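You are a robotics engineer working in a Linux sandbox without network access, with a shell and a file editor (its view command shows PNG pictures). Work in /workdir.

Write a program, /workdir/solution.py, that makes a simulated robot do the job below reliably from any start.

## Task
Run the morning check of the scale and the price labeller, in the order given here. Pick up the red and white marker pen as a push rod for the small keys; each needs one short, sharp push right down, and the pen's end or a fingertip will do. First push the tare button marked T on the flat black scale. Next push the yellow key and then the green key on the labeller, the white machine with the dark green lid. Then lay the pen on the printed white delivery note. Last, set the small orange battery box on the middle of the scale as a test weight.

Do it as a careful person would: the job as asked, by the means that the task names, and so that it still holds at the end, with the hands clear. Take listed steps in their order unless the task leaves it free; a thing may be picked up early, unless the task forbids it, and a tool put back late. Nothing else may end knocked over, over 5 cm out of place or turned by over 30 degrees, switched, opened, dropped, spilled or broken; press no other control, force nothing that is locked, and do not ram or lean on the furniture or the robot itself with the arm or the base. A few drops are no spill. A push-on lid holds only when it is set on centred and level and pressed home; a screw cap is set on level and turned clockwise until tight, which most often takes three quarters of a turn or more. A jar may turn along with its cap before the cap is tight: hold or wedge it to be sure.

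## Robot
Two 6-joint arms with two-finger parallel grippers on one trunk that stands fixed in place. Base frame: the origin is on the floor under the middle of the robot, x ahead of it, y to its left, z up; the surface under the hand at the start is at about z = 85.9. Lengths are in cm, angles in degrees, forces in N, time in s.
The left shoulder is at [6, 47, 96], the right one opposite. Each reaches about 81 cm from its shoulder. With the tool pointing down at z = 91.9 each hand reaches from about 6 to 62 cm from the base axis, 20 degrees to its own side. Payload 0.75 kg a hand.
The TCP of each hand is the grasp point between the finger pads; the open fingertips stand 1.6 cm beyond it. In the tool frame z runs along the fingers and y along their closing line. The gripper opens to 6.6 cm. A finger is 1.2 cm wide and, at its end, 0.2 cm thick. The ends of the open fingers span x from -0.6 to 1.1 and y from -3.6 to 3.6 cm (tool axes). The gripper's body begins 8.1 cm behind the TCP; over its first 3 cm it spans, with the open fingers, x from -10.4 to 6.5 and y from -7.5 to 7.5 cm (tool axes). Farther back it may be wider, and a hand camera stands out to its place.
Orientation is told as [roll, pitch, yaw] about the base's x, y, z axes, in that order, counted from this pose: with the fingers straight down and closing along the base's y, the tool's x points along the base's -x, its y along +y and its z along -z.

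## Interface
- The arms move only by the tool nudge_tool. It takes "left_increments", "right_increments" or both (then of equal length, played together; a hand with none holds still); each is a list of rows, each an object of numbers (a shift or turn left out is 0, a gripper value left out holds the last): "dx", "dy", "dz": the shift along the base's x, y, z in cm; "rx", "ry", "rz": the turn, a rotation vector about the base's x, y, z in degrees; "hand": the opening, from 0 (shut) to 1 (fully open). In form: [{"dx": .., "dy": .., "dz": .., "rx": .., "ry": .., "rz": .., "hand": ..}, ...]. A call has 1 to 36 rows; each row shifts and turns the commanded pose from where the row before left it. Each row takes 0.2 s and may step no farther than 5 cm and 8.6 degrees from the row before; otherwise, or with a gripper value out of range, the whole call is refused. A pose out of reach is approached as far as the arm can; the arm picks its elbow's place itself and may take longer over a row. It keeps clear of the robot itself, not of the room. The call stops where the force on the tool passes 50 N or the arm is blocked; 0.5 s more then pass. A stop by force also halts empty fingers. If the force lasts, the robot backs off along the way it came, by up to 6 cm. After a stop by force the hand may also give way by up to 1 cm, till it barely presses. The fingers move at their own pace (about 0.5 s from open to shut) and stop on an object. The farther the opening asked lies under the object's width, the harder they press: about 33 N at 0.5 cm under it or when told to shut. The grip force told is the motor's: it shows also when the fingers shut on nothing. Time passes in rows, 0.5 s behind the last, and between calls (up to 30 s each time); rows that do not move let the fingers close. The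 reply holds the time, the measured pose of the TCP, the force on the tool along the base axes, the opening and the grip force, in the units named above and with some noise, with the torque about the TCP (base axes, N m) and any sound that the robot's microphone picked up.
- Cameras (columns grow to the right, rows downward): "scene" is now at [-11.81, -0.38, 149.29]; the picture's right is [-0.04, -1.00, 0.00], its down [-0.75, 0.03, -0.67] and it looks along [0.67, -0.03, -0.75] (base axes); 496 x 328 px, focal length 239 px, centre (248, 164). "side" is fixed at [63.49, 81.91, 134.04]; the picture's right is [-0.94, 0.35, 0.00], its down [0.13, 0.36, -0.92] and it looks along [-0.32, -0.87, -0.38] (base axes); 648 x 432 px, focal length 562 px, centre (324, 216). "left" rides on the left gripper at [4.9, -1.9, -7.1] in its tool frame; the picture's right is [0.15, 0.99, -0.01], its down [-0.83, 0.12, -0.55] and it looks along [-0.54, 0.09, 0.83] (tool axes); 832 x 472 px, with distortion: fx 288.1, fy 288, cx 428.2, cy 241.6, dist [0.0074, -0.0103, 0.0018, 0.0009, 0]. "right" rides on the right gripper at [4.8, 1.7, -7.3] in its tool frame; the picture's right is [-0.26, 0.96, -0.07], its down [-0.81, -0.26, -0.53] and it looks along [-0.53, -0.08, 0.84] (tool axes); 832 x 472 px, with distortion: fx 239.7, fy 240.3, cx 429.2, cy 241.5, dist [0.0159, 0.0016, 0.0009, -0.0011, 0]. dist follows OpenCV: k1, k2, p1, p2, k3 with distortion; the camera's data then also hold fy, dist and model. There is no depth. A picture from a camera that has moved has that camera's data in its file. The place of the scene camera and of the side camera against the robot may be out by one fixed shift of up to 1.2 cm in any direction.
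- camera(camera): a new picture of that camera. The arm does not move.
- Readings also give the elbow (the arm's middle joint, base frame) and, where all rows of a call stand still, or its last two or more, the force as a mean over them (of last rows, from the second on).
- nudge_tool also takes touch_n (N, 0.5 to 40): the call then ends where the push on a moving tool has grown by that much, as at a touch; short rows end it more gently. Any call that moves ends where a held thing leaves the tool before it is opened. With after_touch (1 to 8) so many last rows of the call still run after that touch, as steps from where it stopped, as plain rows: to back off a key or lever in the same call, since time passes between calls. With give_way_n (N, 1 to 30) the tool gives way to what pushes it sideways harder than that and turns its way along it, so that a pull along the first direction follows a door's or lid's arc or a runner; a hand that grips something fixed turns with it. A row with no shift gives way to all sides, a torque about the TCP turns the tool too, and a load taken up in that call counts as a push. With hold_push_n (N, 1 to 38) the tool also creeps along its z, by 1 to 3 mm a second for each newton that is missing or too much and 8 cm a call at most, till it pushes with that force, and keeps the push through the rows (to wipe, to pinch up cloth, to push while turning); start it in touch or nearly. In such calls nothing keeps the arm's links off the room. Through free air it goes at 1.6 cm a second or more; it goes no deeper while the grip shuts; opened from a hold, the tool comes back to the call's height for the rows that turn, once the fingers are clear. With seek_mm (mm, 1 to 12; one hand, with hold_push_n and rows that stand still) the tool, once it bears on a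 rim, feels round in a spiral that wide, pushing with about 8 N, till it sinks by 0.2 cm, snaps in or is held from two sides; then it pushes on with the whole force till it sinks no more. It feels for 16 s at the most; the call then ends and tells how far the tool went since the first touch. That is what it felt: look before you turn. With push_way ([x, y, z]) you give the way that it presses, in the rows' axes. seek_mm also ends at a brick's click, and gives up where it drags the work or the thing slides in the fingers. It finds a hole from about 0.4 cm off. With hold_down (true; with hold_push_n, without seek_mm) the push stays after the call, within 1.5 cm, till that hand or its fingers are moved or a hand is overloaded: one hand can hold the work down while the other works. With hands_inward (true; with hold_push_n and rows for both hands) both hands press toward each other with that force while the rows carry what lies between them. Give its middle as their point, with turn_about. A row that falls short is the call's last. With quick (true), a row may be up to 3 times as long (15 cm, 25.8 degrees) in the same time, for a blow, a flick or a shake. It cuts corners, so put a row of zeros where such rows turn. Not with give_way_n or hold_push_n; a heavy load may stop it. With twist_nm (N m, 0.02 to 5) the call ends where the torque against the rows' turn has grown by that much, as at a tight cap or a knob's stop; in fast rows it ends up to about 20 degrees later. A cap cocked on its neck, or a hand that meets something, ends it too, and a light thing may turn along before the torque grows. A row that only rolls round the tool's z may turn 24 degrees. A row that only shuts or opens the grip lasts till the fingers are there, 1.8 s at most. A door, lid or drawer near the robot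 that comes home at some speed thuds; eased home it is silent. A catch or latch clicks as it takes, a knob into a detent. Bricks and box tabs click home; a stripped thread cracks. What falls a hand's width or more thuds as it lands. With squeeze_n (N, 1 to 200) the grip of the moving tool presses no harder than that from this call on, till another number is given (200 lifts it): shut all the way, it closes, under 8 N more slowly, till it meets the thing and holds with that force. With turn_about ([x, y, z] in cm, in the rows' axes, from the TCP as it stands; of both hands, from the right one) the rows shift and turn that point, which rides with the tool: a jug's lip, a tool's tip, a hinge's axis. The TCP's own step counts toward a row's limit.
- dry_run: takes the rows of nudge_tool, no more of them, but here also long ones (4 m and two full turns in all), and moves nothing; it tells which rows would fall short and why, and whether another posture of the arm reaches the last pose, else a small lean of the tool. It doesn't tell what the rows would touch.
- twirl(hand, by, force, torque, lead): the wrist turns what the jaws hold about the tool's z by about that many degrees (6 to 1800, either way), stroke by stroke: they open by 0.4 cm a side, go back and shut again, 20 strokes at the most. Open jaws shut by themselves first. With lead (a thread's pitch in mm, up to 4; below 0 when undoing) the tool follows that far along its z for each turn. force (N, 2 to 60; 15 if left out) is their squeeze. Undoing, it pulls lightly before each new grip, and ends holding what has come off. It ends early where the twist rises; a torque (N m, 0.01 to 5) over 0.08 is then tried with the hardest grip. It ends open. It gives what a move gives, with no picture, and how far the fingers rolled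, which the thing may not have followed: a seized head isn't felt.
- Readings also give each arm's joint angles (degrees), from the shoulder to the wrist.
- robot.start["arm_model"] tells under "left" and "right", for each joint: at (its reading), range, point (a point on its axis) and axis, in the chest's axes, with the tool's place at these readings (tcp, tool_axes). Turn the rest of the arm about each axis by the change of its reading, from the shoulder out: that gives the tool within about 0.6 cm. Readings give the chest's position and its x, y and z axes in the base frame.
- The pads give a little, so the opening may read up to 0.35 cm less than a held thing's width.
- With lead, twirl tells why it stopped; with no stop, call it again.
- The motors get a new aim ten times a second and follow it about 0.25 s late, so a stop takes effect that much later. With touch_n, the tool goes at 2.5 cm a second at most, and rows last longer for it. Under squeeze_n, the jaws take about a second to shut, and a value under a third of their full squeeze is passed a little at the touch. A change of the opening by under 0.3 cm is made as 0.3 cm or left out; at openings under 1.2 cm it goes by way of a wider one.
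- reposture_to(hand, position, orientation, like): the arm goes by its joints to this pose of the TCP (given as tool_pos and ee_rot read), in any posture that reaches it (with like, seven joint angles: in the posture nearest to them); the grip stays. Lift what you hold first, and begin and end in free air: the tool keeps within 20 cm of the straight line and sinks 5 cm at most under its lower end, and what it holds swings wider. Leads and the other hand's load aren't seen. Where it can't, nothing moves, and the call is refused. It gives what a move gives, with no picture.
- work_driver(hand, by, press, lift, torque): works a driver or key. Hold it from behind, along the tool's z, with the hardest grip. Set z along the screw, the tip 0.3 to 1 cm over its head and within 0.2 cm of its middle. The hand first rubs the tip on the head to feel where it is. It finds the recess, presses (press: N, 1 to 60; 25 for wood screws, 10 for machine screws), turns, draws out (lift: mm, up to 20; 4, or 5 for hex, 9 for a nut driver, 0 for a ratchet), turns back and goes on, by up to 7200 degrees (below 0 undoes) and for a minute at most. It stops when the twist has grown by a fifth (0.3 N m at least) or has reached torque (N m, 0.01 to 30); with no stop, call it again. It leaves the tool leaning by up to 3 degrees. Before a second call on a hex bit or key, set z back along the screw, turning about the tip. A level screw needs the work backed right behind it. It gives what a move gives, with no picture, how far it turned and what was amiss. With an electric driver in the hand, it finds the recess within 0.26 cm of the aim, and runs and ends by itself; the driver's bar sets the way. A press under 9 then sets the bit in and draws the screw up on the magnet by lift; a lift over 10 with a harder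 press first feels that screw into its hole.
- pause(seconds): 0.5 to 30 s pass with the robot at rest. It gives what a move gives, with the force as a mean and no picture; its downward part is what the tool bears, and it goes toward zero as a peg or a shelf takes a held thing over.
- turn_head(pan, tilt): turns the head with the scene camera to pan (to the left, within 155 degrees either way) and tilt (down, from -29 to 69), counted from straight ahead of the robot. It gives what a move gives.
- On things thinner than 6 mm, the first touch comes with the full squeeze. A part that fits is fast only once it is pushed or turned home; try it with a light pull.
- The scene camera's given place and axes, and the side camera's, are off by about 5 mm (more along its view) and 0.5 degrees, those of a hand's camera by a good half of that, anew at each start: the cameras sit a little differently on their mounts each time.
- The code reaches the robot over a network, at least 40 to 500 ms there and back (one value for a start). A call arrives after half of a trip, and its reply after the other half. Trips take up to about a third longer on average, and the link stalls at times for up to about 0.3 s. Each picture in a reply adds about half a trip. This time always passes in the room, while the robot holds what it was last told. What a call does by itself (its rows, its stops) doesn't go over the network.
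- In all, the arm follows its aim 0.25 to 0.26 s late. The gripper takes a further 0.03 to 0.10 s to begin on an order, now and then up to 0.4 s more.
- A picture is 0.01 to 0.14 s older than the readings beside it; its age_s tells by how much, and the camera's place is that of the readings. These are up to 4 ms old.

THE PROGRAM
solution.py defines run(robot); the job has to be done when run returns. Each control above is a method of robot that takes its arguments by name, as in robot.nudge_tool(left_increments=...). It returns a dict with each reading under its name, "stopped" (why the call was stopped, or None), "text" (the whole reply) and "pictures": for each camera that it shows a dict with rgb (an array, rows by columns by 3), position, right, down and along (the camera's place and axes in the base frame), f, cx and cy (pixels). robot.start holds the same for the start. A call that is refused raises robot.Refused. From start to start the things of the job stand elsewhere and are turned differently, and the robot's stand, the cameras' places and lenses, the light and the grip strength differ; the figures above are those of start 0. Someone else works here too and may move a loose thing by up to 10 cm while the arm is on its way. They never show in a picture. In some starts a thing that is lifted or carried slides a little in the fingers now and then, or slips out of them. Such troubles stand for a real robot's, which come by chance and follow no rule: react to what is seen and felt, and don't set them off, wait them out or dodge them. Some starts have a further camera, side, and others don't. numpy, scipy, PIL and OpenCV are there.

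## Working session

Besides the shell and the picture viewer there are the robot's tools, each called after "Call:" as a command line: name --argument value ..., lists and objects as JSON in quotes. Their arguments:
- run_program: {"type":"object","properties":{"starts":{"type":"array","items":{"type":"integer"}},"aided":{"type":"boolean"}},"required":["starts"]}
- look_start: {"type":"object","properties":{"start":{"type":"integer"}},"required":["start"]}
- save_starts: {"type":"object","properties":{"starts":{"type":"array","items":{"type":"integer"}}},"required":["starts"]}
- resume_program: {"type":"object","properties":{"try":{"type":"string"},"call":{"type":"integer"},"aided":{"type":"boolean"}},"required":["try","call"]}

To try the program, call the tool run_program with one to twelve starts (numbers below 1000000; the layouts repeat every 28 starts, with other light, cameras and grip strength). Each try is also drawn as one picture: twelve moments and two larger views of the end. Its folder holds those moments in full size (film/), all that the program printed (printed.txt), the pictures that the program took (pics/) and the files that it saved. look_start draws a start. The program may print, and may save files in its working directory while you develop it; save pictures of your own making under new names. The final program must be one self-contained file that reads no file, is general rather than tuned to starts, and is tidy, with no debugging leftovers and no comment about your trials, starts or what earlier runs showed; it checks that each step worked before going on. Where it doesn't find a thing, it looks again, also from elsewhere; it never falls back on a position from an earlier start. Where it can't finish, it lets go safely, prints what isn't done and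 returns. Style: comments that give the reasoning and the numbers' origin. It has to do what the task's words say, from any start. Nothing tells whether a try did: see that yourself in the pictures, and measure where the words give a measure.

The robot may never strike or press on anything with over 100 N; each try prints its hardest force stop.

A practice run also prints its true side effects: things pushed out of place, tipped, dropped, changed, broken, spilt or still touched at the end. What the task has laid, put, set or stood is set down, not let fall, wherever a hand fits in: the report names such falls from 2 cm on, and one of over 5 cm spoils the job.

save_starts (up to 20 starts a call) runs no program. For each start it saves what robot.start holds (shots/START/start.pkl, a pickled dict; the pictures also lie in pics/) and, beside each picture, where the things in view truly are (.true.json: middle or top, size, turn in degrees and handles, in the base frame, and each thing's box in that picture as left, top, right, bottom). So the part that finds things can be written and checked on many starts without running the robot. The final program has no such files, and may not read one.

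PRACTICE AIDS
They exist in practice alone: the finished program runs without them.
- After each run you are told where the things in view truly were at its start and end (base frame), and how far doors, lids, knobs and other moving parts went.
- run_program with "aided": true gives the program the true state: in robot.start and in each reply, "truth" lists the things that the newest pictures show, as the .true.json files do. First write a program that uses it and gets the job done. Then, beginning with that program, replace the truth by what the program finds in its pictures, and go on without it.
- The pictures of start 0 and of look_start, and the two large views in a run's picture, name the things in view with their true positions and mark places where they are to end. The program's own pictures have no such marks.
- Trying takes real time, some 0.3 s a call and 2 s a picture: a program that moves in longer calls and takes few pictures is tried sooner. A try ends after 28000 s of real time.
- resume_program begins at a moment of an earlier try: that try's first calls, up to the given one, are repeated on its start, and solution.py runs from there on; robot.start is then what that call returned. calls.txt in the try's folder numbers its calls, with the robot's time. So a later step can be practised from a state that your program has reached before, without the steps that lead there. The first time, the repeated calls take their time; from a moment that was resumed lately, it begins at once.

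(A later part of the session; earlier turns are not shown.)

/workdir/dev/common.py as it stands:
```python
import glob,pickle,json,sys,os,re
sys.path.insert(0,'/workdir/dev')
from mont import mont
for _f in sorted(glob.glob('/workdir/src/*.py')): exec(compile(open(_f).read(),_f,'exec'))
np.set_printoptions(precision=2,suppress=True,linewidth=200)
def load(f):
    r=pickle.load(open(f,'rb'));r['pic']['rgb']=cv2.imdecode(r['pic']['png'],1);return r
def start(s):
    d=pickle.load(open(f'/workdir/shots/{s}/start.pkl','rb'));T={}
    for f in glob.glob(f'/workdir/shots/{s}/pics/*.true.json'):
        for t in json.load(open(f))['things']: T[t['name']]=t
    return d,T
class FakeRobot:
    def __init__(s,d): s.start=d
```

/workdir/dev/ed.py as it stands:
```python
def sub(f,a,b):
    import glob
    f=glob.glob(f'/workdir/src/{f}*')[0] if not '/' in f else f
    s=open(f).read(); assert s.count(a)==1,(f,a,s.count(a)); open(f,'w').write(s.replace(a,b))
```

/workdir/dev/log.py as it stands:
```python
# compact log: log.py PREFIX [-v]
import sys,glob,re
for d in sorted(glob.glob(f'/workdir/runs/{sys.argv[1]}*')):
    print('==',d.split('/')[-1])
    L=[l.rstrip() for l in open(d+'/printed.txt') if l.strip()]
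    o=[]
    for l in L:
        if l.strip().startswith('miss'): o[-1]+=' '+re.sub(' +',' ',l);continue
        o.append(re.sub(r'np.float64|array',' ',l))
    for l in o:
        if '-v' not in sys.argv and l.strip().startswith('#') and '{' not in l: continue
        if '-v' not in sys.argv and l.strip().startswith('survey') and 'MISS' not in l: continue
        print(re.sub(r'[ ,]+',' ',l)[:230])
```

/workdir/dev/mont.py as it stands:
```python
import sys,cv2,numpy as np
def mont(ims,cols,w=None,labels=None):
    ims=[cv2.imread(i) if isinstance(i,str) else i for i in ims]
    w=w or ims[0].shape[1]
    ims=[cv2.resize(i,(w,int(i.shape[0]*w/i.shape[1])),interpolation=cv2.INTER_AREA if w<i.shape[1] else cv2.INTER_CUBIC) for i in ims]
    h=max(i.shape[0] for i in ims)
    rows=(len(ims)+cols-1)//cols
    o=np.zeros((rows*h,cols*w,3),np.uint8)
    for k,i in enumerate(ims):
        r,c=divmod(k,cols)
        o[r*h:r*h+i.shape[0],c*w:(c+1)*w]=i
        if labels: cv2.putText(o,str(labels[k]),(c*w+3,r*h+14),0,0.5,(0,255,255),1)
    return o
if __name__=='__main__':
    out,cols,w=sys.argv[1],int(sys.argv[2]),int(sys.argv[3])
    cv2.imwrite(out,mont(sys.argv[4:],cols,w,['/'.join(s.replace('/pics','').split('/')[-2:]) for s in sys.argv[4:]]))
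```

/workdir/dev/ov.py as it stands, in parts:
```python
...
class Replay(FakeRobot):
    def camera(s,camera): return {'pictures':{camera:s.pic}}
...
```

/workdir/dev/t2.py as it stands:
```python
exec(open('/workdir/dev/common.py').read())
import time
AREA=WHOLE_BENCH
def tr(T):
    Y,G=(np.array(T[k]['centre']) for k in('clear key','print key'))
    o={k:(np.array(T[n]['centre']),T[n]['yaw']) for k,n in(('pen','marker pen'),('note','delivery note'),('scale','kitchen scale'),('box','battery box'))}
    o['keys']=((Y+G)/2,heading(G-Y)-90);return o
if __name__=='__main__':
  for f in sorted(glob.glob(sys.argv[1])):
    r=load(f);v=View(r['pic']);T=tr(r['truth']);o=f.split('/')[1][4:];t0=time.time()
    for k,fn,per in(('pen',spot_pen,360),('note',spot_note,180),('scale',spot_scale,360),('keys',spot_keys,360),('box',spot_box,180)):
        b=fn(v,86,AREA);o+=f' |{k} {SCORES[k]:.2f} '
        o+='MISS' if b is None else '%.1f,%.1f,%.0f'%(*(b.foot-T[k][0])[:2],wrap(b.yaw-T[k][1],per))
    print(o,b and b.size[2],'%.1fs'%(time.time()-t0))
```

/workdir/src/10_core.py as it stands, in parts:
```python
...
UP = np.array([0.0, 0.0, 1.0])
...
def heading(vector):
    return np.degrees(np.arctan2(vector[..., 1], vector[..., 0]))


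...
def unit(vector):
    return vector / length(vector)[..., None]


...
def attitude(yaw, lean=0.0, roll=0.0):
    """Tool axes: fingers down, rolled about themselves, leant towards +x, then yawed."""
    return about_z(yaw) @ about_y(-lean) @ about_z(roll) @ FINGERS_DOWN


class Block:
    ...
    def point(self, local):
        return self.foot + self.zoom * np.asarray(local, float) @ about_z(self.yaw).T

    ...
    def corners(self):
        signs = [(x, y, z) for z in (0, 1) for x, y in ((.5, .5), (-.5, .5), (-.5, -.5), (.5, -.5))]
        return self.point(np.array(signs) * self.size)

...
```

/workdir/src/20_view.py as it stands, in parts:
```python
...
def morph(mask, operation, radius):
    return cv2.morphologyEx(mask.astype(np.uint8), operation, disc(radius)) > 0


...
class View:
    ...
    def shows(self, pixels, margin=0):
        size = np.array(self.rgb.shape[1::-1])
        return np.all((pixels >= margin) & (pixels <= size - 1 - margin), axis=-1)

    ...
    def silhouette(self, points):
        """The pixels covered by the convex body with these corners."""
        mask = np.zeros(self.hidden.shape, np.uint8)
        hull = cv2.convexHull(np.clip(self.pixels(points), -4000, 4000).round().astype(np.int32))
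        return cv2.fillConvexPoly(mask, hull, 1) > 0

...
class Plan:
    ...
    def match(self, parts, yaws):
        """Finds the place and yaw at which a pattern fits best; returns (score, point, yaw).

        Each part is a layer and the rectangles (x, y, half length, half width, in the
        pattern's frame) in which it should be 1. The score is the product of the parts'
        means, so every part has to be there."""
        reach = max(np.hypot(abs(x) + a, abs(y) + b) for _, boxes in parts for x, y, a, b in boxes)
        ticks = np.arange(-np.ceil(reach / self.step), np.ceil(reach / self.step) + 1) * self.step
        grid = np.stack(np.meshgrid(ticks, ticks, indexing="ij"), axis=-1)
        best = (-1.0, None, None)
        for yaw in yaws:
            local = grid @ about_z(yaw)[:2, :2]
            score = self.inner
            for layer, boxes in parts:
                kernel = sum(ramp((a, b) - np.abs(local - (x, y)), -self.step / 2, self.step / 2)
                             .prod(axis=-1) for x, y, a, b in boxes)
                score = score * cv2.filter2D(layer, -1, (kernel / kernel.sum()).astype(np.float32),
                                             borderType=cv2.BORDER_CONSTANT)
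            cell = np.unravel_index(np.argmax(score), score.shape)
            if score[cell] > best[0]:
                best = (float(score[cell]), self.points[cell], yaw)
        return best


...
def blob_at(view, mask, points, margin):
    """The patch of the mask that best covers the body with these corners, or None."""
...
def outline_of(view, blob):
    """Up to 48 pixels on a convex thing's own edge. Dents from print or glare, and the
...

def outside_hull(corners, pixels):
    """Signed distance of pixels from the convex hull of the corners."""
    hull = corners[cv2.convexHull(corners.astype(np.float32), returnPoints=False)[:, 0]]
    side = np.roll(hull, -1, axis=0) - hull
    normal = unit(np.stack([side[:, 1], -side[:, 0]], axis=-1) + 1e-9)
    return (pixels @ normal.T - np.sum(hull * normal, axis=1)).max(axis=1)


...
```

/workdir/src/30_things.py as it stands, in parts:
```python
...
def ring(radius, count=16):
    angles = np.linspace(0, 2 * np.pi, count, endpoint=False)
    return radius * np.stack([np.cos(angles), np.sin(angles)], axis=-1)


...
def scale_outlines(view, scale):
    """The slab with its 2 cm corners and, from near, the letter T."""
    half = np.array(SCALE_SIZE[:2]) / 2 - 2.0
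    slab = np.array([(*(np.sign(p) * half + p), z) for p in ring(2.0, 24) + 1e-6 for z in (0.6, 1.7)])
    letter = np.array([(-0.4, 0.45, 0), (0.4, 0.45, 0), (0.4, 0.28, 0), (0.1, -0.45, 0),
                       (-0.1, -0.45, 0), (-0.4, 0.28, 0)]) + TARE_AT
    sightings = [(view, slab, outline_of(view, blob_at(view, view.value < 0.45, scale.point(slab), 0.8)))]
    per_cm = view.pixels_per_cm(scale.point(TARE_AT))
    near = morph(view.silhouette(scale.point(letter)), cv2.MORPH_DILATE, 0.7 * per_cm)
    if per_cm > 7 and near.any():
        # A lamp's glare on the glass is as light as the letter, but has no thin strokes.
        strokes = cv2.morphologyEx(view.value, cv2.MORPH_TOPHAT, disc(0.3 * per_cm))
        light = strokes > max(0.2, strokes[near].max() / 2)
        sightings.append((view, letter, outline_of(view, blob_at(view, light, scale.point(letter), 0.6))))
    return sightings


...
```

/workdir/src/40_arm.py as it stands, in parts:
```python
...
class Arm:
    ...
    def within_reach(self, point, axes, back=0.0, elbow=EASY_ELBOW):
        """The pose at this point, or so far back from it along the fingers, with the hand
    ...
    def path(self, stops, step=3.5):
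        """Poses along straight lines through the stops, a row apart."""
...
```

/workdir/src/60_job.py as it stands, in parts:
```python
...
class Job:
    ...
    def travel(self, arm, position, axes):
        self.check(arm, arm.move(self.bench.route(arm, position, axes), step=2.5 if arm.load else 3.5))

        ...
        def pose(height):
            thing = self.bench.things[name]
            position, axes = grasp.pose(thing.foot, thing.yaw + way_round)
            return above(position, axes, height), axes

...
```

```bash
cd /workdir; python dev/log.py 017
```

```text
== 017_start0
STEP pick up the pen
 grasp 0.91 lean 40 tilt 0 yaw 364 offset [0.32 0. 1.86]
 spot pen 0.61 ( ([42.35 30.22 86. ]) 180 (1.8))
 fit pen [41.23 30.13 86.46] 183 1.007 skew [-0.12 -1.16 -0.08] 0.99 [40 28]
 grasp 0.91 lean 40 tilt 0 yaw 363 offset [0.32 0. 1.86]
 fit pen [41.26 30.47 85.91] 183 0.991 skew [ 0.03 0.99 -0.06] 0.99 [46 32]
 at grasp [ 0.3 -0.39 -0.13]
STEP push the tare button
push axes [ 17.36 5. -90. 0.02] 0.015625
 spot scale 0.24 ( ([ 48.12 -23.64 85.9 ]) 352 (1.8))
 fit scale [ 48.16 -23.58 85.54] 353 0.993 skew [ 1.69 0.02 -0.02] 1.0 [48 29]
 fit scale [ 48.03 -23.3 85.6 ] 353 1.001 skew [ 0.36 -0.02 -0.13] 0.99 [44 36]
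 hover [0.1 0.09 2.22]
 #29 t53.7 R 9 [52.34 -33.03 93.16] [4.5 0.2 -72.7] F [1.3 2.3 -7.4] w 0.0 25.2 push<push_tare {'heard': 'click'} miss [-0.08 -0.12 -0.14]
STEP push the yellow key
push axes [ 11. 54. 180. 0.15] 0.16629750677808494
 spot keys 0.91 ( ([ 66.96 -14.98 85.76]) 15 (10.35))
 fit keys [ 67.38 -14.25 85.69] 12 0.998 skew [3.7 0.45 0. ] 0.98 [34 30]
 fit keys [ 67.08 -14.19 85.67] 10 1.0 skew [5.67 0.31 0.47] 1.0 [34 45]
 hover [0.16 0.14 2.37]
 #39 t76.5 R 9 [66.6 -17.24 100.94] [0.1 53.6 -169.3] F [1.5 1.9 -6.8] w 0.0 26.0 push<push_key {'heard': 'click'} miss [ 0.26 -0.11 -0.1 ]
STEP push the green key
push axes [ 19.94 51. 190. 0.12] 0.443034169801774
 spot keys 0.92 ( ([ 66.98 -13.99 85.67]) 9 (10.35))
 fit keys [ 67.35 -14.36 85.58] 11 0.998 skew [3.75 0.09 0.01] 1.0 [36 32]
 fit keys [ 67.08 -14.2 85.51] 10 0.998 skew [ 5.48 -0.02 0.26] 1.0 [36 32]
 hover [0.01 0.06 2.25]
 #48 t90.3 R 9 [65.57 -11.69 100.79] [12.5 49.9 -144.2] F [1.5 -0.6 -8.1] w 0.0 25.2 push<push_key {'heard': 'click'} miss [ 0.09 0.2 -0.13]
STEP lay the pen on the note
 place 0.14 [56.02 2.38 85.6 ] 340.0
 at place [-0.07 0.14 0.64]
 pen on note [-0.45 -0.5 -0. ]
STEP set the box on the scale
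 plan box [ inf 6.18 0.07 2.41]
 grasp 0.07 lean 5 tilt 0 yaw 36 offset [0.48 0. 2.84]
 spot box 0.81 ( ([37.83 -3.51 85.4 ]) 41 (4.0))
 fit box [37.05 -4.31 85.23] 41 0.997 skew [ 2.52 2.79 -0.1 ] 1.0 [45]
 grasp 0.02 lean 5 tilt 0 yaw 41 offset [0.48 0. 2.84]
 fit box [36.94 -4.86 85.2 ] 42 0.999 skew [-2.77 2.92 -0.35] 0.91 [45]
 at grasp [-0.02 0.07 0.02]
 place 0.0 [ 48.91 -21.67 87.31] 30.0
 at place [ 0.39 0.15 -0.45]
 box on scale [ 0.21 0.52 -0. ]
STEP see that the pen is still on the note
 pen on note [-0.24 -0.21 -0. ]
STEP clear the right hand
STEP clear the left hand
The morning check is done.
== 017_start1
STEP pick up the pen
 grasp 0.13 lean 10 tilt 0 yaw 27 offset [0.5 0. 1.79]
 spot pen 0.57 ( ([43.24 30.08 86. ]) 30 (1.8))
 fit pen [42.82 29.75 86.61] 28 1.011 skew [-0.78 1.43 0.07] 0.94 [34 36]
 grasp 0.09 lean 10 tilt 0 yaw 28 offset [0.5 0. 1.79]
 fit pen [43.04 30.6 86.68] 28 1.0 skew [-1.41 2.35 -0.11] 0.91 [36 42]
 at grasp [-0.05 -0.01 -0.59]
STEP push the tare button
push axes [ 18.53 20. -80. 0.26] 0.26323981993635237
 spot scale 0.19 ( ([ 45.19 -21.75 86.68]) 4 (1.8))
 fit scale [ 45.41 -21.66 86.43] 3 0.996 skew [ 0.28 -0.62 0.08] 1.0 [47 32]
 fit scale [ 45.26 -21.79 86.16] 3 0.994 skew [-0.11 -0.48 -0.06] 0.99 [34 37]
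 hover [-0.1 0.09 2.16]
 #32 t50.0 R 9 [51.11 -30.61 93.63] [19.6 -3.3 -62.0] F [0.0 1.4 -9.4] w 0.0 25.9 push<push_tare {'heard': 'click'} miss [ 0.24 -0.01 -0.15]
STEP push the yellow key
push axes [ -1. 51. 190. 0.17] 0.2403071510416201
 spot keys 0.9 ( ([ 64.83 -20.39 86.42]) -6 (10.35))
 fit keys [ 65.25 -20.08 86.53] -6 1.002 skew [ 0.61 -1.74 -0.05] 0.99 [39 35]
 fit keys [ 64.94 -20.3 86.49] -6 0.999 skew [ 1.11 -2.27 0.03] 1.0 [36 48]
 hover [ 0.04 -0.02 2.14]
 #42 t69.8 R 9 [63.45 -23.0 101.78] [12.3 50.1 -165.6] F [0.9 -0.9 -9.1] w 0.0 26.0 push<push_key {'heard': 'click'} miss [-0.04 -0. -0.14]
STEP push the green key
push axes [ 9.33 45. 180. 0. ] 0.08539882336343377
 spot keys 0.94 ( ([ 65.74 -20.1 86.49]) -6 (10.35))
 fit keys [ 65.6 -20.03 86.62] -7 1.003 skew [ 1.61 -1.9 0.01] 1.0 [41 34]
 fit keys [ 65.22 -20.26 86.45] -7 0.994 skew [ 2.72 -2.55 0.17] 1.0 [42 37]
 hover [ 0.06 -0.02 2.16]
 #51 t81.7 R 9 [64.47 -17.55 102.16] [-0.6 45.4 -171.0] F [-4.6 -2.6 -8.9] w 0.0 26.0 push<push_key {'heard': 'click'} miss [-0.02 0.17 0.22]
STEP lay the pen on the note
 place 0.0 [48.72 13.9 86.45] 330.0
 at place [ 0.1 -0.08 -0.18]
 pen on note [ 0.57 1.01 -0. ]
STEP set the box on the scale
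 plan box [14.97 4.07 inf inf]
 grasp 2.07 lean 55 tilt 0 yaw -46 offset [0.89 0. 3.19]
 spot box 0.55 None
Trying to set the box on the scale: the box is not where it was.
STEP set the box on the scale
 plan box [16.26 4.08 inf inf]
 grasp 2.08 lean 55 tilt 0 yaw 314 offset [0.89 0. 3.19]
 spot box 0.55 None
Trying to set the box on the scale: the box is not where it was.
STEP set the box on the scale
 plan box [14.88 4.05 inf inf]
 grasp 2.05 lean 55 tilt 0 yaw 314 offset [0.89 0. 3.19]
 spot box 0.55 None
Trying to set the box on the scale: the box is not where it was.
STEP set the box on the scale
 plan box [14.88 4.08 inf inf]
 grasp 2.08 lean 55 tilt 0 yaw 314 offset [0.89 0. 3.19]
 spot box 0.55 None
Trying to set the box on the scale: the box is not where it was.
STEP set the box on the scale
 plan box [14.82 4.05 inf inf]
 grasp 2.05 lean 55 tilt 0 yaw 314 offset [0.89 0. 3.19]
 spot box 0.55 None
Trying to set the box on the scale: the box is not where it was.
STEP clear the right hand
STEP clear the left hand
Not done: set the box on the scale; see that the pen is still on the note.
== 017_start22
STEP pick up the pen
 grasp 0.4 lean 20 tilt 0 yaw 252 offset [0.54 0. 1.89]
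 spot pen 0.79 ( ([37.51 10.03 86. ]) 255 (1.8))
 fit pen [37.76 11.36 85.89] 254 0.999 skew [ 2.95 -0.85 0.01] 0.93 [32 40]
 grasp 0.22 lean 20 tilt 0 yaw 254 offset [0.54 0. 1.89]
 fit pen [37.21 10.97 85.98] 256 1.001 skew [ 0.8 -0.43 -0.44] 0.86 [37 0]
 at grasp [ 0.07 0.22 -0.21]
STEP push the tare button
push axes [ 17.41 15. -110. 0.19] 0.2350970771926568
 spot scale 0.16 ( ([ 44.45 -23.82 85.98]) 348 (1.8))
 fit scale [ 44.05 -23.68 86.07] 349 1.001 skew [ 0.17 0.37 -0.11] 0.99 [43 35]
 fit scale [ 43.77 -23.56 86.6 ] 349 1.011 skew [ 4.92 5.7 -0.53] 0.74 [42 39]
 hover [0.03 0.16 2.28]
 hover [-0.05 -0.01 2.23]
Trying to push the tare button: the key did not click.
STEP push the tare button
push axes [ 18.43 15. -100. 0.15] 0.15299312828818132
 spot scale 0.16 ( ([ 42.37 -22.56 86.6 ]) 348 (1.8))
 fit scale [ 43.72 -24.11 85.83] 350 0.986 skew [-0.75 1.67 0.16] 0.84 [43 33]
 fit scale [ 44. -24.27 85.65] 350 0.996 skew [0.58 2.11 0.14] 0.83 [46 43]
 hover [-0.09 -0.05 2.33]
 #44 t80.5 R 8 [47.61 -34.19 93.24] [14.5 2.7 -81.2] F [0.2 0.9 -10.2] w 0.0 24.4 push<push_tare {'heard': 'click'} miss [-0.01 -0.14 -0.03]
STEP push the yellow key
push axes [ -1. 54. 180. 0.15] 0.15250127644197872
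 spot keys 0.35 ( ([ 61.67 -22.28 85.82]) -6 (10.35))
 fit keys [ 64.75 -21.94 85.43] -7 0.989 skew [ 2.25 -4.29 0.02] 1.0 [43 35]
 fit keys [ 64.7 -22.04 85.18] -7 0.991 skew [ 2.36 -3.62 0.1 ] 1.0 [43 36]
 hover [-0.05 -0.07 2.47]
 #54 t102.4 R 9 [63.28 -24.73 100.51] [0.0 54.1 179.4] F [0.1 0.1 -9.1] w 0.0 24.0 push<push_key {'heard': 'click'} miss [ 0.13 -0.01 0.05]
STEP push the green key
push axes [ 3.3 45. 190. 0.08] 0.13933022417966412
 spot keys 0.66 ( ([ 64.6 -21.24 85.18]) -6 (10.35))
 fit keys [ 64.74 -21.37 85.01] -6 0.996 skew [ 2.31 -3.36 0.01] 1.0 [47 41]
 fit keys [ 64.67 -21.63 84.88] -6 0.995 skew [ 2.97 -3.24 0.19] 1.0 [36 45]
 hover [-0.02 -0.01 2.27]
 #63 t115.5 R 9 [63.93 -18.7 100.23] [9.9 44.3 -162.5] F [-1.5 -1.0 -8.9] w 0.0 24.4 push<push_key {'heard': 'click'} miss [ 0.04 0.25 -0.15]
STEP lay the pen on the note
 place 0.12 [61.5 21.34 85.65] 340.0
 at place [-0.09 -0.07 0.04]
 pen on note [ 0.53 0.92 -0. ]
STEP set the box on the scale
 plan box [ inf 8.01 inf inf]
 grasp 6.01 lean 60 tilt 0 yaw -43 offset [-0.29 0. 3.42]
 spot box 0.55 None
Trying to set the box on the scale: the box is not where it was.
STEP set the box on the scale
 plan box [ inf 8.01 inf inf]
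 grasp 6.01 lean 60 tilt 0 yaw -43 offset [-0.29 0. 3.42]
 spot box 0.55 None
Trying to set the box on the scale: the box is not where it was.
STEP set the box on the scale
 plan box [ inf 9.05 inf inf]
 grasp 7.05 lean 60 tilt -6 yaw -43 offset [-0.66 0.07 3.49]
 spot box 0.55 None
Trying to set the box on the scale: the box is not where it was.
STEP set the box on the scale
 #95 t206.5 L 36 [49.59 2.55 102.33] [-5.4 53.9 127.8] F [-1.0 0.4 -8.8] w 6.57 0.0 move<park {'left hand out of reach approached as far as the arm can': 'row 27 (row 27: joint 6 at its end (1 is at the shoulder); short by 0.3 cm 
 #96 t207.4 L 36 [49.67 2.6 102.58] [0.8 53.9 133.9] F [-2.5 -0.1 -9.6] w 6.57 0.1 move<park {'left hand out of reach approached as far as the arm can': 'row 1 (row 1: joint 6 at its end (1 is at the shoulder); short by 0.3 cm and
 survey MISSED pen 0.047681502997875214
 plan box [ inf 15.28 inf inf]
 grasp 13.28 lean 60 tilt 0 yaw -42 offset [-0.29 0. 3.42]
 spot box 0.55 None
Trying to set the box on the scale: the box is not where it was.
STEP set the box on the scale
 plan box [ inf 9.03 inf inf]
 grasp 7.03 lean 60 tilt -6 yaw 317 offset [-0.66 0.07 3.49]
 spot box 0.55 None
Trying to set the box on the scale: the box is not where it was.
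STEP clear the right hand
STEP clear the left hand
Not done: set the box on the scale; see that the pen is still on the note.
== 017_start7
STEP pick up the pen
 grasp 3.21 lean 40 tilt 16 yaw 240 offset [-0.2 -0.42 2.43]
 spot pen 0.76 ( ([55.01 22.25 86. ]) 235 (1.8))
 fit pen [55.11 21.86 86.16] 234 1.001 skew [-1.88 1.36 -0.02] 0.92 [28 37]
 grasp 2.76 lean 40 tilt 16 yaw 234 offset [-0.2 -0.42 2.43]
 fit pen [55.11 21.86 86.16] 234 1.001 skew [-1.88 1.36 -0.02] 0.0 [0 0]
Trying to pick up the pen: the pen is not clearly seen.
STEP pick up the pen
 grasp 2.39 lean 45 tilt 8 yaw 241 offset [-1.63 -0.16 2.12]
 spot pen 0.46 ( ([51.25 20.17 86. ]) 55 (1.8))
 fit pen [51.4 20.48 85.51] 52 0.995 skew [ 3.04 -2.93 0.1 ] 0.49 [38 32]
Trying to pick up the pen: the pen is not clearly seen.
STEP pick up the pen
 grasp 2.45 lean 45 tilt 8 yaw 240 offset [-1.63 -0.16 2.12]
 spot pen 0.46 ( ([51.3 20.18 86. ]) 55 (1.8))
 fit pen [51.41 20.12 85.4 ] 55 0.994 skew [ 2.8 -1.83 -0.02] 0.5 [39 33]
 grasp 2.15 lean 45 tilt 8 yaw 235 offset [-1.63 -0.16 2.12]
 fit pen [51.39 19.23 85.57] 53 1.0 skew [ 1.22 -0.26 0.71] 0.38 [37 40]
Trying to pick up the pen: the pen is not clearly seen.
STEP pick up the pen
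 grasp 2.39 lean 45 tilt 8 yaw 241 offset [-1.63 -0.16 2.12]
 spot pen 0.25 ( ([53.25 23.37 86. ]) 50 (1.8))
 fit pen [53.9 23.81 85.69] 48 0.997 skew [ 4.16 -4.71 0.04] 0.46 [38 34]
Trying to pick up the pen: the pen is not clearly seen.
STEP pick up the pen
 grasp 2.57 lean 45 tilt 8 yaw 240 offset [-1.63 -0.16 2.12]
 spot pen 0.25 ( ([53.3 23.38 86. ]) 50 (1.8))
 fit pen [53.85 23.66 85.54] 48 0.995 skew [ 4.08 -4.74 0.04] 0.49 [38 32]
Trying to pick up the pen: the pen is not clearly seen.
STEP clear the right hand
STEP clear the left hand
Not done: pick up the pen; push the tare button; push the yellow key; push the green key; lay the pen on the note; set the box on the scale; see that the pen is still on the note.
```

```bash
cd /workdir && cat dev/vv.py dev/ov.py; for s in 1 7 22; do echo $s; grep ' pic ' runs/017_start$s/printed.txt | awk '{printf "%s:%s ",$3,$4}'; echo; done
```

```text
# usage: vv.py RUNPREFIX cols width n1 n2 ...   (pictures the program took)
import sys,glob,pickle,cv2
sys.path.insert(0,'/workdir/dev')
from mont import mont
d=glob.glob(f'/workdir/runs/{sys.argv[1]}_*')[0]
fs=[f'{d}/v{int(n):03d}.pkl' for n in sys.argv[4:]] or sorted(glob.glob(d+'/v*.pkl'))
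R=[pickle.load(open(f,'rb')) for f in fs]
cv2.imwrite('/workdir/dev/m1.png',mont([cv2.imdecode(r['pic']['png'],1)[:,:,::-1].copy() for r in R],int(sys.argv[2]),int(sys.argv[3]),[f[-8:-4]+' '+r['tag']+' '+'<'.join(r['stack'][:2]) for f,r in zip(fs,R)]))
# usage: ov.py cols width  RUNFOLDERPREFIX:pic:name ...   overlay of fit (guess from spotter near truth)
exec(open('/workdir/dev/t2.py').read().split("if __name__")[0])
def trace(*a): pass
class Replay(FakeRobot):
    def camera(s,camera): return {'pictures':{camera:s.pic}}
def handview(d,n,calib=True):
    st=pickle.load(open(d+'/start.pkl','rb')) if os.path.exists(d+'/start.pkl') else start(int(d.split('start')[-1]))[0]
    r=load(f'{d}/v{n:03d}.pkl')
    if r['cam'] in('scene','side'): return View(r['pic']),r,None
    R=Replay(st);A=Arm(R,r['cam'])
    for k in range(1,n+1):
        q=load(f'{d}/v{k:03d}.pkl')
        if q['cam']==r['cam']:
            R.pic=q['pic'];A.read(q['read'])
            if not calib: A.calibrate=lambda *a:None;A.mount_error*=0
            v=A.look()
    return v,r,A
SZ=dict(pen=(13.5,1.8,1.8),scale=SCALE_SIZE,box=BOX_SIZE,keys=(4.4,10.6,KEY_HEIGHT),note=(21,14.8,0))
def trueblock(r,name):
    c,y=tr(r['truth'])[name];return Block(c-UP*(SZ[name][2]/2 if name!='keys' else 10.2),y,SZ[name])
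def draw(r,b,S,skew,zoom=2):
    im=cv2.resize(r['pic']['rgb'][:,:,::-1],None,fx=zoom,fy=zoom,interpolation=cv2.INTER_CUBIC);al=[]
    for v,part,o in S:
        p=((v.skewed(skew) if skew is not None else v).pixels(b.point(part))+.5)*zoom-.5;al.append(p)
        cv2.polylines(im,[cv2.convexHull(np.clip(p,-9000,9000).round().astype(np.int32))],True,(0,255,0),1)
        for q in o: cv2.circle(im,tuple(((q+.5)*zoom).astype(int).tolist()),1,(255,0,255),-1)
    al=np.vstack(al);lo=np.maximum(al.min(0)-40,0).astype(int);hi=np.minimum(al.max(0)+40,im.shape[1::-1]).astype(int)
    c=(lo+hi)//2;h=max(hi[1]-lo[1],(hi[0]-lo[0])*2//3,60);return cv2.getRectSubPix(im,(int(h*1.5),int(h)),(float(c[0]),float(c[1])))
if __name__=='__main__':
  ims=[]
  for a in sys.argv[3:]:
    d,n,name=a.split(':');d=glob.glob(f'/workdir/runs/{d}*')[0];v,r,A=handview(d,int(n));t=trueblock(r,name)
    g=SPOTTERS[name](v,t.foot[2],area_around(t.foot,13));print(a,'spot',round(SCORES[name],2),g and (g.foot-t.foot,wrap(g.yaw-t.yaw)),A and A.mount_error)
    b=g=g or t;skew=np.zeros(3)
    for _ in range(2):
        S=OUTLINES[name](v.skewed(skew),b);b,skew,sh=fit_outlines(g,S,(3,.7,15),skew)
    print('   fit',b.foot-t.foot,round(wrap(b.yaw-t.yaw),1),round(b.zoom,3),skew,round(sh,2),[len(s[2]) for s in S]);ims.append(draw(r,b,S,skew,3))
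  cv2.imwrite('/workdir/dev/m1.png',mont(ims,int(sys.argv[1]),int(sys.argv[2]),sys.argv[3:]))
1
v001:scene v002:left v003:left v004:right v005:right v006:right v007:right v008:right v009:right v010:scene v011:left v012:scene v013:left v014:scene v015:left v016:scene v017:left v018:scene v019:left 
7
v001:scene v002:left v003:left v004:scene v005:scene v006:left v007:scene v008:scene v009:left v010:left v011:scene v012:scene v013:left v014:scene v015:scene v016:left 
22
v001:scene v002:left v003:left v004:right v005:right v006:scene v007:right v008:right v009:right v010:right v011:right v012:right v013:scene v014:left v015:scene v016:left v017:scene v018:left v019:scene v020:left v021:scene v022:left 
```

```bash
cd /workdir && cat > dev/vv.py <<'E'
# usage: vv.py cols width RUNFOLDER:n ...   (pictures the program took)
import sys,glob,pickle,cv2
sys.path.insert(0,'/workdir/dev')
from mont import mont
A=sys.argv[3:]
R=[pickle.load(open(f"/workdir/runs/{a.split(':')[0]}/v{int(a.split(':')[1]):03d}.pkl",'rb')) for a in A]
cv2.imwrite('/workdir/dev/m1.png',mont([cv2.imdecode(r['pic']['png'],1)[:,:,::-1].copy() for r in R],int(sys.argv[1]),int(sys.argv[2]),A))
E
sed -i "s#glob.glob(f'/workdir/runs/{d}\*')\[0\]#'/workdir/runs/'+d#" dev/ov.py
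python dev/vv.py 2 700 017_start1:11 017_start22:14 017_start7:6 017_start7:3 017_start22:5 017_start22:8
```

```text
(no output)
```

View /workdir/dev/m1.png

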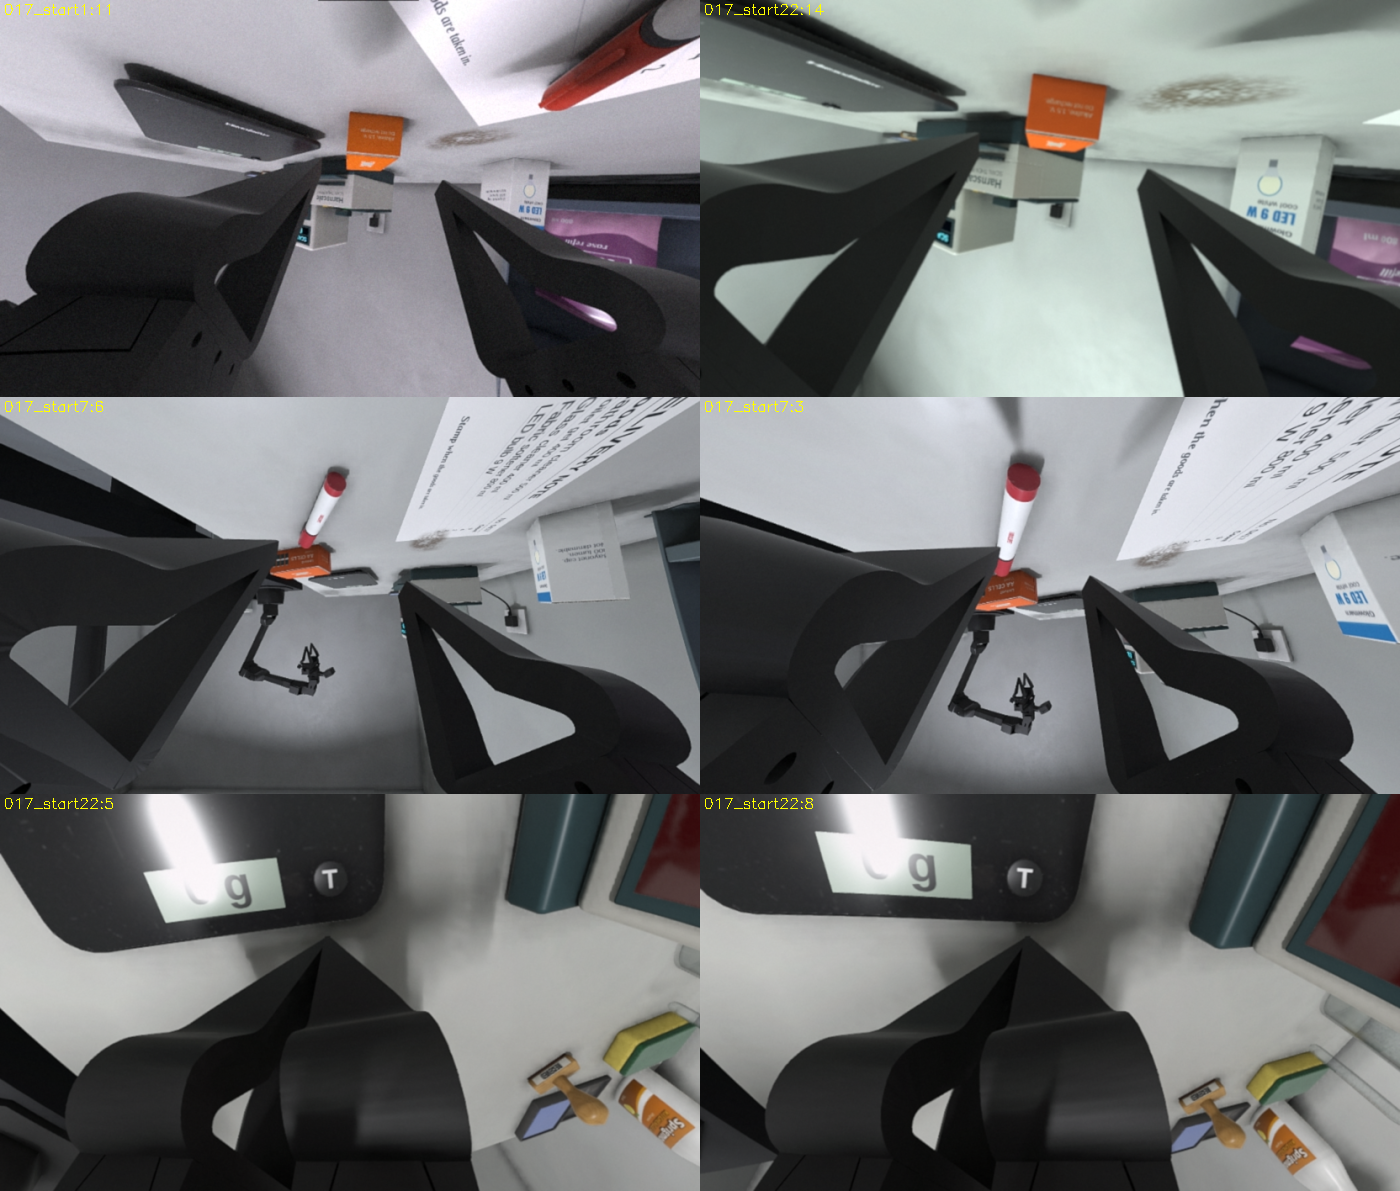

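```bash
cd /workdir && python - <<'E'
import sys; sys.path.insert(0,'dev')
from ed import sub
sub('20','''    """The patch of the mask that best covers the body with these corners, or None."""''','''    """The main patches of the mask on the body with these corners, or None. There may be
    several, since a lamp's glare can cut a thing in two."""''')
sub('20','''    return labels == np.argmax(overlap) + 1 if count and overlap.max() >= 4 else None''','''    if count == 0 or overlap.max() < 4:
        return None
    return np.isin(labels, np.flatnonzero(overlap > 0.2 * overlap.max()) + 1)''')
sub('30','''    red |= morph(red, cv2.MORPH_CLOSE, 0.25 * per_cm) & (view.value > 0.8)      # highlights
''','''    hues = view.hue[red & view.silhouette(pen.corners())]
    if len(hues):
        red &= view.hue < np.percentile(hues, 30) + 9                           # not the box
    red |= morph(red, cv2.MORPH_CLOSE, 0.25 * per_cm) & (view.value > 0.8)      # highlights
''')
sub('40','''        return np.stack([heading(wrist), slope - rise, rise + fall, heading(hand[..., 2]),
                         np.degrees(np.arccos(np.clip(hand[..., 2, 2], -1, 1))),
                         np.degrees(np.arctan2(hand[..., 2, 1], -hand[..., 2, 0]))], axis=-1)''','''        # Rather than roll the forearm right over, the wrist bends backward.
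        way = np.where(np.abs(heading(hand[..., 2])) > 120, -1, 1)
        return np.stack([heading(wrist), slope - rise, rise + fall, heading(way[..., None] * hand[..., 2]),
                         way * np.degrees(np.arccos(np.clip(hand[..., 2, 2], -1, 1))),
                         np.degrees(np.arctan2(way * hand[..., 2, 1], -way * hand[..., 2, 0]))], axis=-1)''')
sub('60','''        self.travel(arm, *arm.within_reach(self.bench.things[name].foot + UP, pose(0)[1], back=16))
''','''        # The first look is from as nearly overhead as the arm allows, 24 cm from the camera.
        thing = self.bench.things[name]
        self.travel(arm, *arm.within_reach(thing.foot + UP, attitude(thing.yaw + way_round), back=16))
''')
E
./mk; python dev/ov.py 3 460 017_start22:4:scale 017_start22:5:scale 017_start22:8:scale 017_start7:3:pen 017_start22:3:pen 017_start0:12:box
```

```text
017_start22:4:scale spot 0.16 (array([ 0., -0.,  0.]), -4.0) [-0.18 -0.11  0.3 ]
   fit [-0.96  0.38  0.45] 0.6 1.008 [-0.1   0.97 -0.38] 0.97 [43, 35]
017_start22:5:scale spot 0.19 (array([-0.8, -0. ,  0. ]), 4.0) [-0.18 -0.11  0.3 ]
   fit [-0.8   0.42  0.91] 1.8 1.01 [4.5  3.25 0.11] 0.83 [42, 39]
017_start22:8:scale spot 0.18 (array([-0.8, -0. ,  0. ]), 4.0) [-0.2  -0.14  0.34]
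   fit [-0.96  0.41  1.72] 1.5 1.018 [ 3.37  7.34 -0.65] 0.85 [46, 43]
017_start7:3:pen spot 0.35 (array([-0.4,  0.8,  0. ]), -8.0) [-0.21  0.21  0.14]
   fit [-0.52  0.53 -0.1 ] -6.2 0.999 [-1.72  1.21 -0.08] 0.86 [29, 42]
017_start22:3:pen spot 0.36 (array([-0.4, -2.4,  0. ]), 2.0) [ 0.2  -0.13  0.16]
   fit [-0.46 -2.43  0.56] 3.6 1.005 [-3.39  1.11 -0.06] 0.89 [37, 0]
017_start0:12:box spot 0.85 (array([ 0.62, -0.6 , -0.65]), 3.6016842286908286) [ 0.05  0.22 -0.32]
   fit [ 0.41 -0.89 -0.69] 3.9 1.0 [-2.26  1.27 -0.01] 0.91 [45]
```

View /workdir/dev/m1.png

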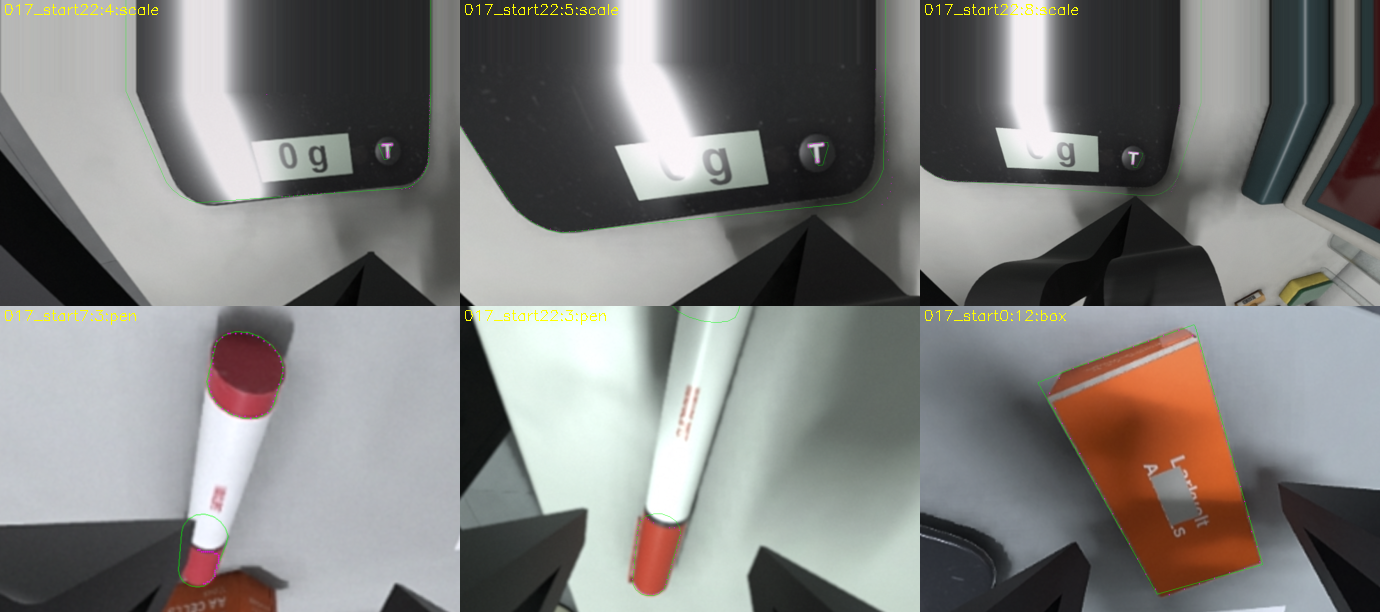

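```bash
cd /workdir && python - <<'E'
import sys; sys.path.insert(0,'dev')
from ed import sub
sub('20','''        means, so every part has to be there."""''','''        means, so every part has to be there. What is out of sight counts for less."""''')
sub('20','''        best = (-1.0, None, None)
''','''        best, weight = (-1.0, None, None), np.float32(np.where(self.seen, 1, 0.3))
''')
sub('20','''                score = score * cv2.filter2D(layer, -1, (kernel / kernel.sum()).astype(np.float32),
                                             borderType=cv2.BORDER_CONSTANT)''','''                score = score * np.divide(*(cv2.filter2D(cells, -1, np.float32(kernel))
                                            for cells in (layer * weight, weight)))''')
sub('20','''def outside_hull(''','''def sharpest_steps(view, lines):
    """On each of these lines of points, the pixel where it turns most sharply from dark to
    light. The soft edges of shadows and glare are too gentle to count."""
    pixels = np.float32(view.pixels(lines))
    shade = cv2.GaussianBlur(np.sqrt(view.value), (0, 0), 0.8)
    slopes = np.dstack(np.gradient(shade)[::-1]) * ~morph(view.hidden, cv2.MORPH_DILATE, 4)[..., None]
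    along = unit(pixels[:, -1:] - pixels[:, :1] + 1e-6)
    rise = np.sum(cv2.remap(slopes, pixels, None, cv2.INTER_CUBIC) * along, axis=-1)
    found = pixels[np.arange(len(lines)), rise.argmax(axis=1)]
    return found[(rise.max(axis=1) > 0.02) & view.shows(found, 3)].astype(float)


def outside_hull(''')
sub('30','''    sightings = [(view, slab, outline_of(view, blob_at(view, view.value < 0.45, scale.point(slab), 0.8)))]
''','''    # Lines across the rim, from 2 cm inside it to 2 cm outside.
    rim = ring(1.0, 96)
    rim /= np.abs(rim / (half + 2.0)).max(axis=1, keepdims=True)
    inner = np.clip(rim, -half, half)
    lines = np.linspace(inner, inner + 4 * unit(rim - inner), 160, axis=1)
    sightings = [(view, slab, sharpest_steps(view, scale.point(np.insert(lines, 2, 1.5, axis=2))))]
''')
E
./mk; python dev/ov.py 3 460 017_start22:4:scale 017_start22:5:scale 017_start22:8:scale 017_start22:1:scale 017_start1:4:scale 017_start1:5:scale 013_start14:7:scale 017_start0:4:scale 017_start0:5:scale; grep ' pic ' runs/013_start14/printed.txt | awk '{printf "%s:%s ",$3,$4}'; cat dev/t6.py dev/t2.py
```

```text
017_start22:4:scale spot 0.21 (array([ 0., -0.,  0.]), -4.0) [-0.18 -0.11  0.3 ]
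   fit [-0.77 -0.   -0.1 ] 2.5 0.998 [-0.6  -0.14 -0.42] 1.0 [32, 35]
017_start22:5:scale spot 0.3 (array([ 0.4, -0.4,  0. ]), -4.0) [-0.18 -0.11  0.3 ]
   fit [-0.12 -0.11 -0.2 ] 0.7 0.997 [ 0.53 -1.17 -1.24] 0.96 [30, 39]
017_start22:8:scale spot 0.27 (array([-0.8, -0. ,  0. ]), 4.0) [-0.2  -0.14  0.34]
   fit [-0.44 -0.5  -0.25] 2.2 0.997 [-2.23 -0.68  0.12] 0.93 [27, 43]
017_start22:1:scale spot 0.87 (array([-0.8,  1.6,  0. ]), 0.0) None
   fit [-0.76  1.66  0.05] -0.0 1.003 [ 0.14  0.07 -0.07] 1.0 [96]
017_start1:4:scale spot 0.34 (array([ 0.4, -0. ,  0. ]), 1.0) [0.09 0.26 0.04]
   fit [-0.02 -0.1  -0.08] 0.9 0.999 [-0.6   1.36 -0.09] 0.95 [34, 32]
017_start1:5:scale spot 0.29 (array([ 0., -0.,  0.]), 1.0) [0.09 0.26 0.04]
   fit [-0.01 -0.18 -0.02] 1.0 1.0 [-1.68  0.74 -0.02] 0.98 [27, 37]
013_start14:7:scale spot 0.1 None [-0.08 -0.11  0.21]
   fit [0. 0. 0.] 0.0 1.0 [0. 0. 0.] 0.0 [0]
017_start0:4:scale spot 0.35 (array([-0.8, -1.2,  0. ]), 4.0) [ 0.06  0.22 -0.33]
   fit [-0.56 -0.87 -0.23] 4.5 0.996 [ 2.49 -1.09  0.04] 1.0 [46, 29]
017_start0:5:scale spot 0.33 (array([-0.8, -0.8,  0. ]), 4.0) [ 0.06  0.22 -0.33]
   fit [-1.14 -0.87 -0.04] 5.5 1.0 [-0.37  0.99 -0.14] 0.95 [31, 35]
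v001:scene v002:left v003:left v004:scene v005:scene v006:left v007:left v008:right v009:scene v010:right # pen score vs best false score, scene views
exec(open('/workdir/dev/t2.py').read().split("if __name__")[0])
from multiprocessing import Pool
name=sys.argv[1]
def f(f):
    r=load(f)
    if r['cam']!='scene': return
    v=View(r['pic']);b=SPOTTERS[name](v,86,AREA);s1=SCORES[name]
    e=None
    if r['truth'] and b: T=tr(r['truth'])[name];e=((b.foot-T[0])[:2].round(1),round(wrap(b.yaw-T[1],180 if name in('box','note') else 360)))
    if b:
        m=morph(v.silhouette(b.corners()),cv2.MORPH_DILATE,3);p=dict(r['pic']);p['rgb']=cv2.inpaint(p['rgb'],np.uint8(m),3,cv2.INPAINT_TELEA);SPOTTERS[name](View(p),86,AREA)
    return f'{f[5:-4]} {s1:.2f}/{SCORES[name]:.2f} {e or ""}'.replace('array','')
with Pool(8) as p: print(' | '.join(x for x in p.map(f,sorted(sum([glob.glob(a) for a in sys.argv[2:]],[]))) if x))
exec(open('/workdir/dev/common.py').read())
import time
AREA=WHOLE_BENCH
def tr(T):
    Y,G=(np.array(T[k]['centre']) for k in('clear key','print key'))
    o={k:(np.array(T[n]['centre']),T[n]['yaw']) for k,n in(('pen','marker pen'),('note','delivery note'),('scale','kitchen scale'),('box','battery box'))}
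    o['keys']=((Y+G)/2,heading(G-Y)-90);return o
if __name__=='__main__':
  for f in sorted(glob.glob(sys.argv[1])):
    r=load(f);v=View(r['pic']);T=tr(r['truth']);o=f.split('/')[1][4:];t0=time.time()
    for k,fn,per in(('pen',spot_pen,360),('note',spot_note,180),('scale',spot_scale,360),('keys',spot_keys,360),('box',spot_box,180)):
        b=fn(v,86,AREA);o+=f' |{k} {SCORES[k]:.2f} '
        o+='MISS' if b is None else '%.1f,%.1f,%.0f'%(*(b.foot-T[k][0])[:2],wrap(b.yaw-T[k][1],per))
    print(o,b and b.size[2],'%.1fs'%(time.time()-t0))
```

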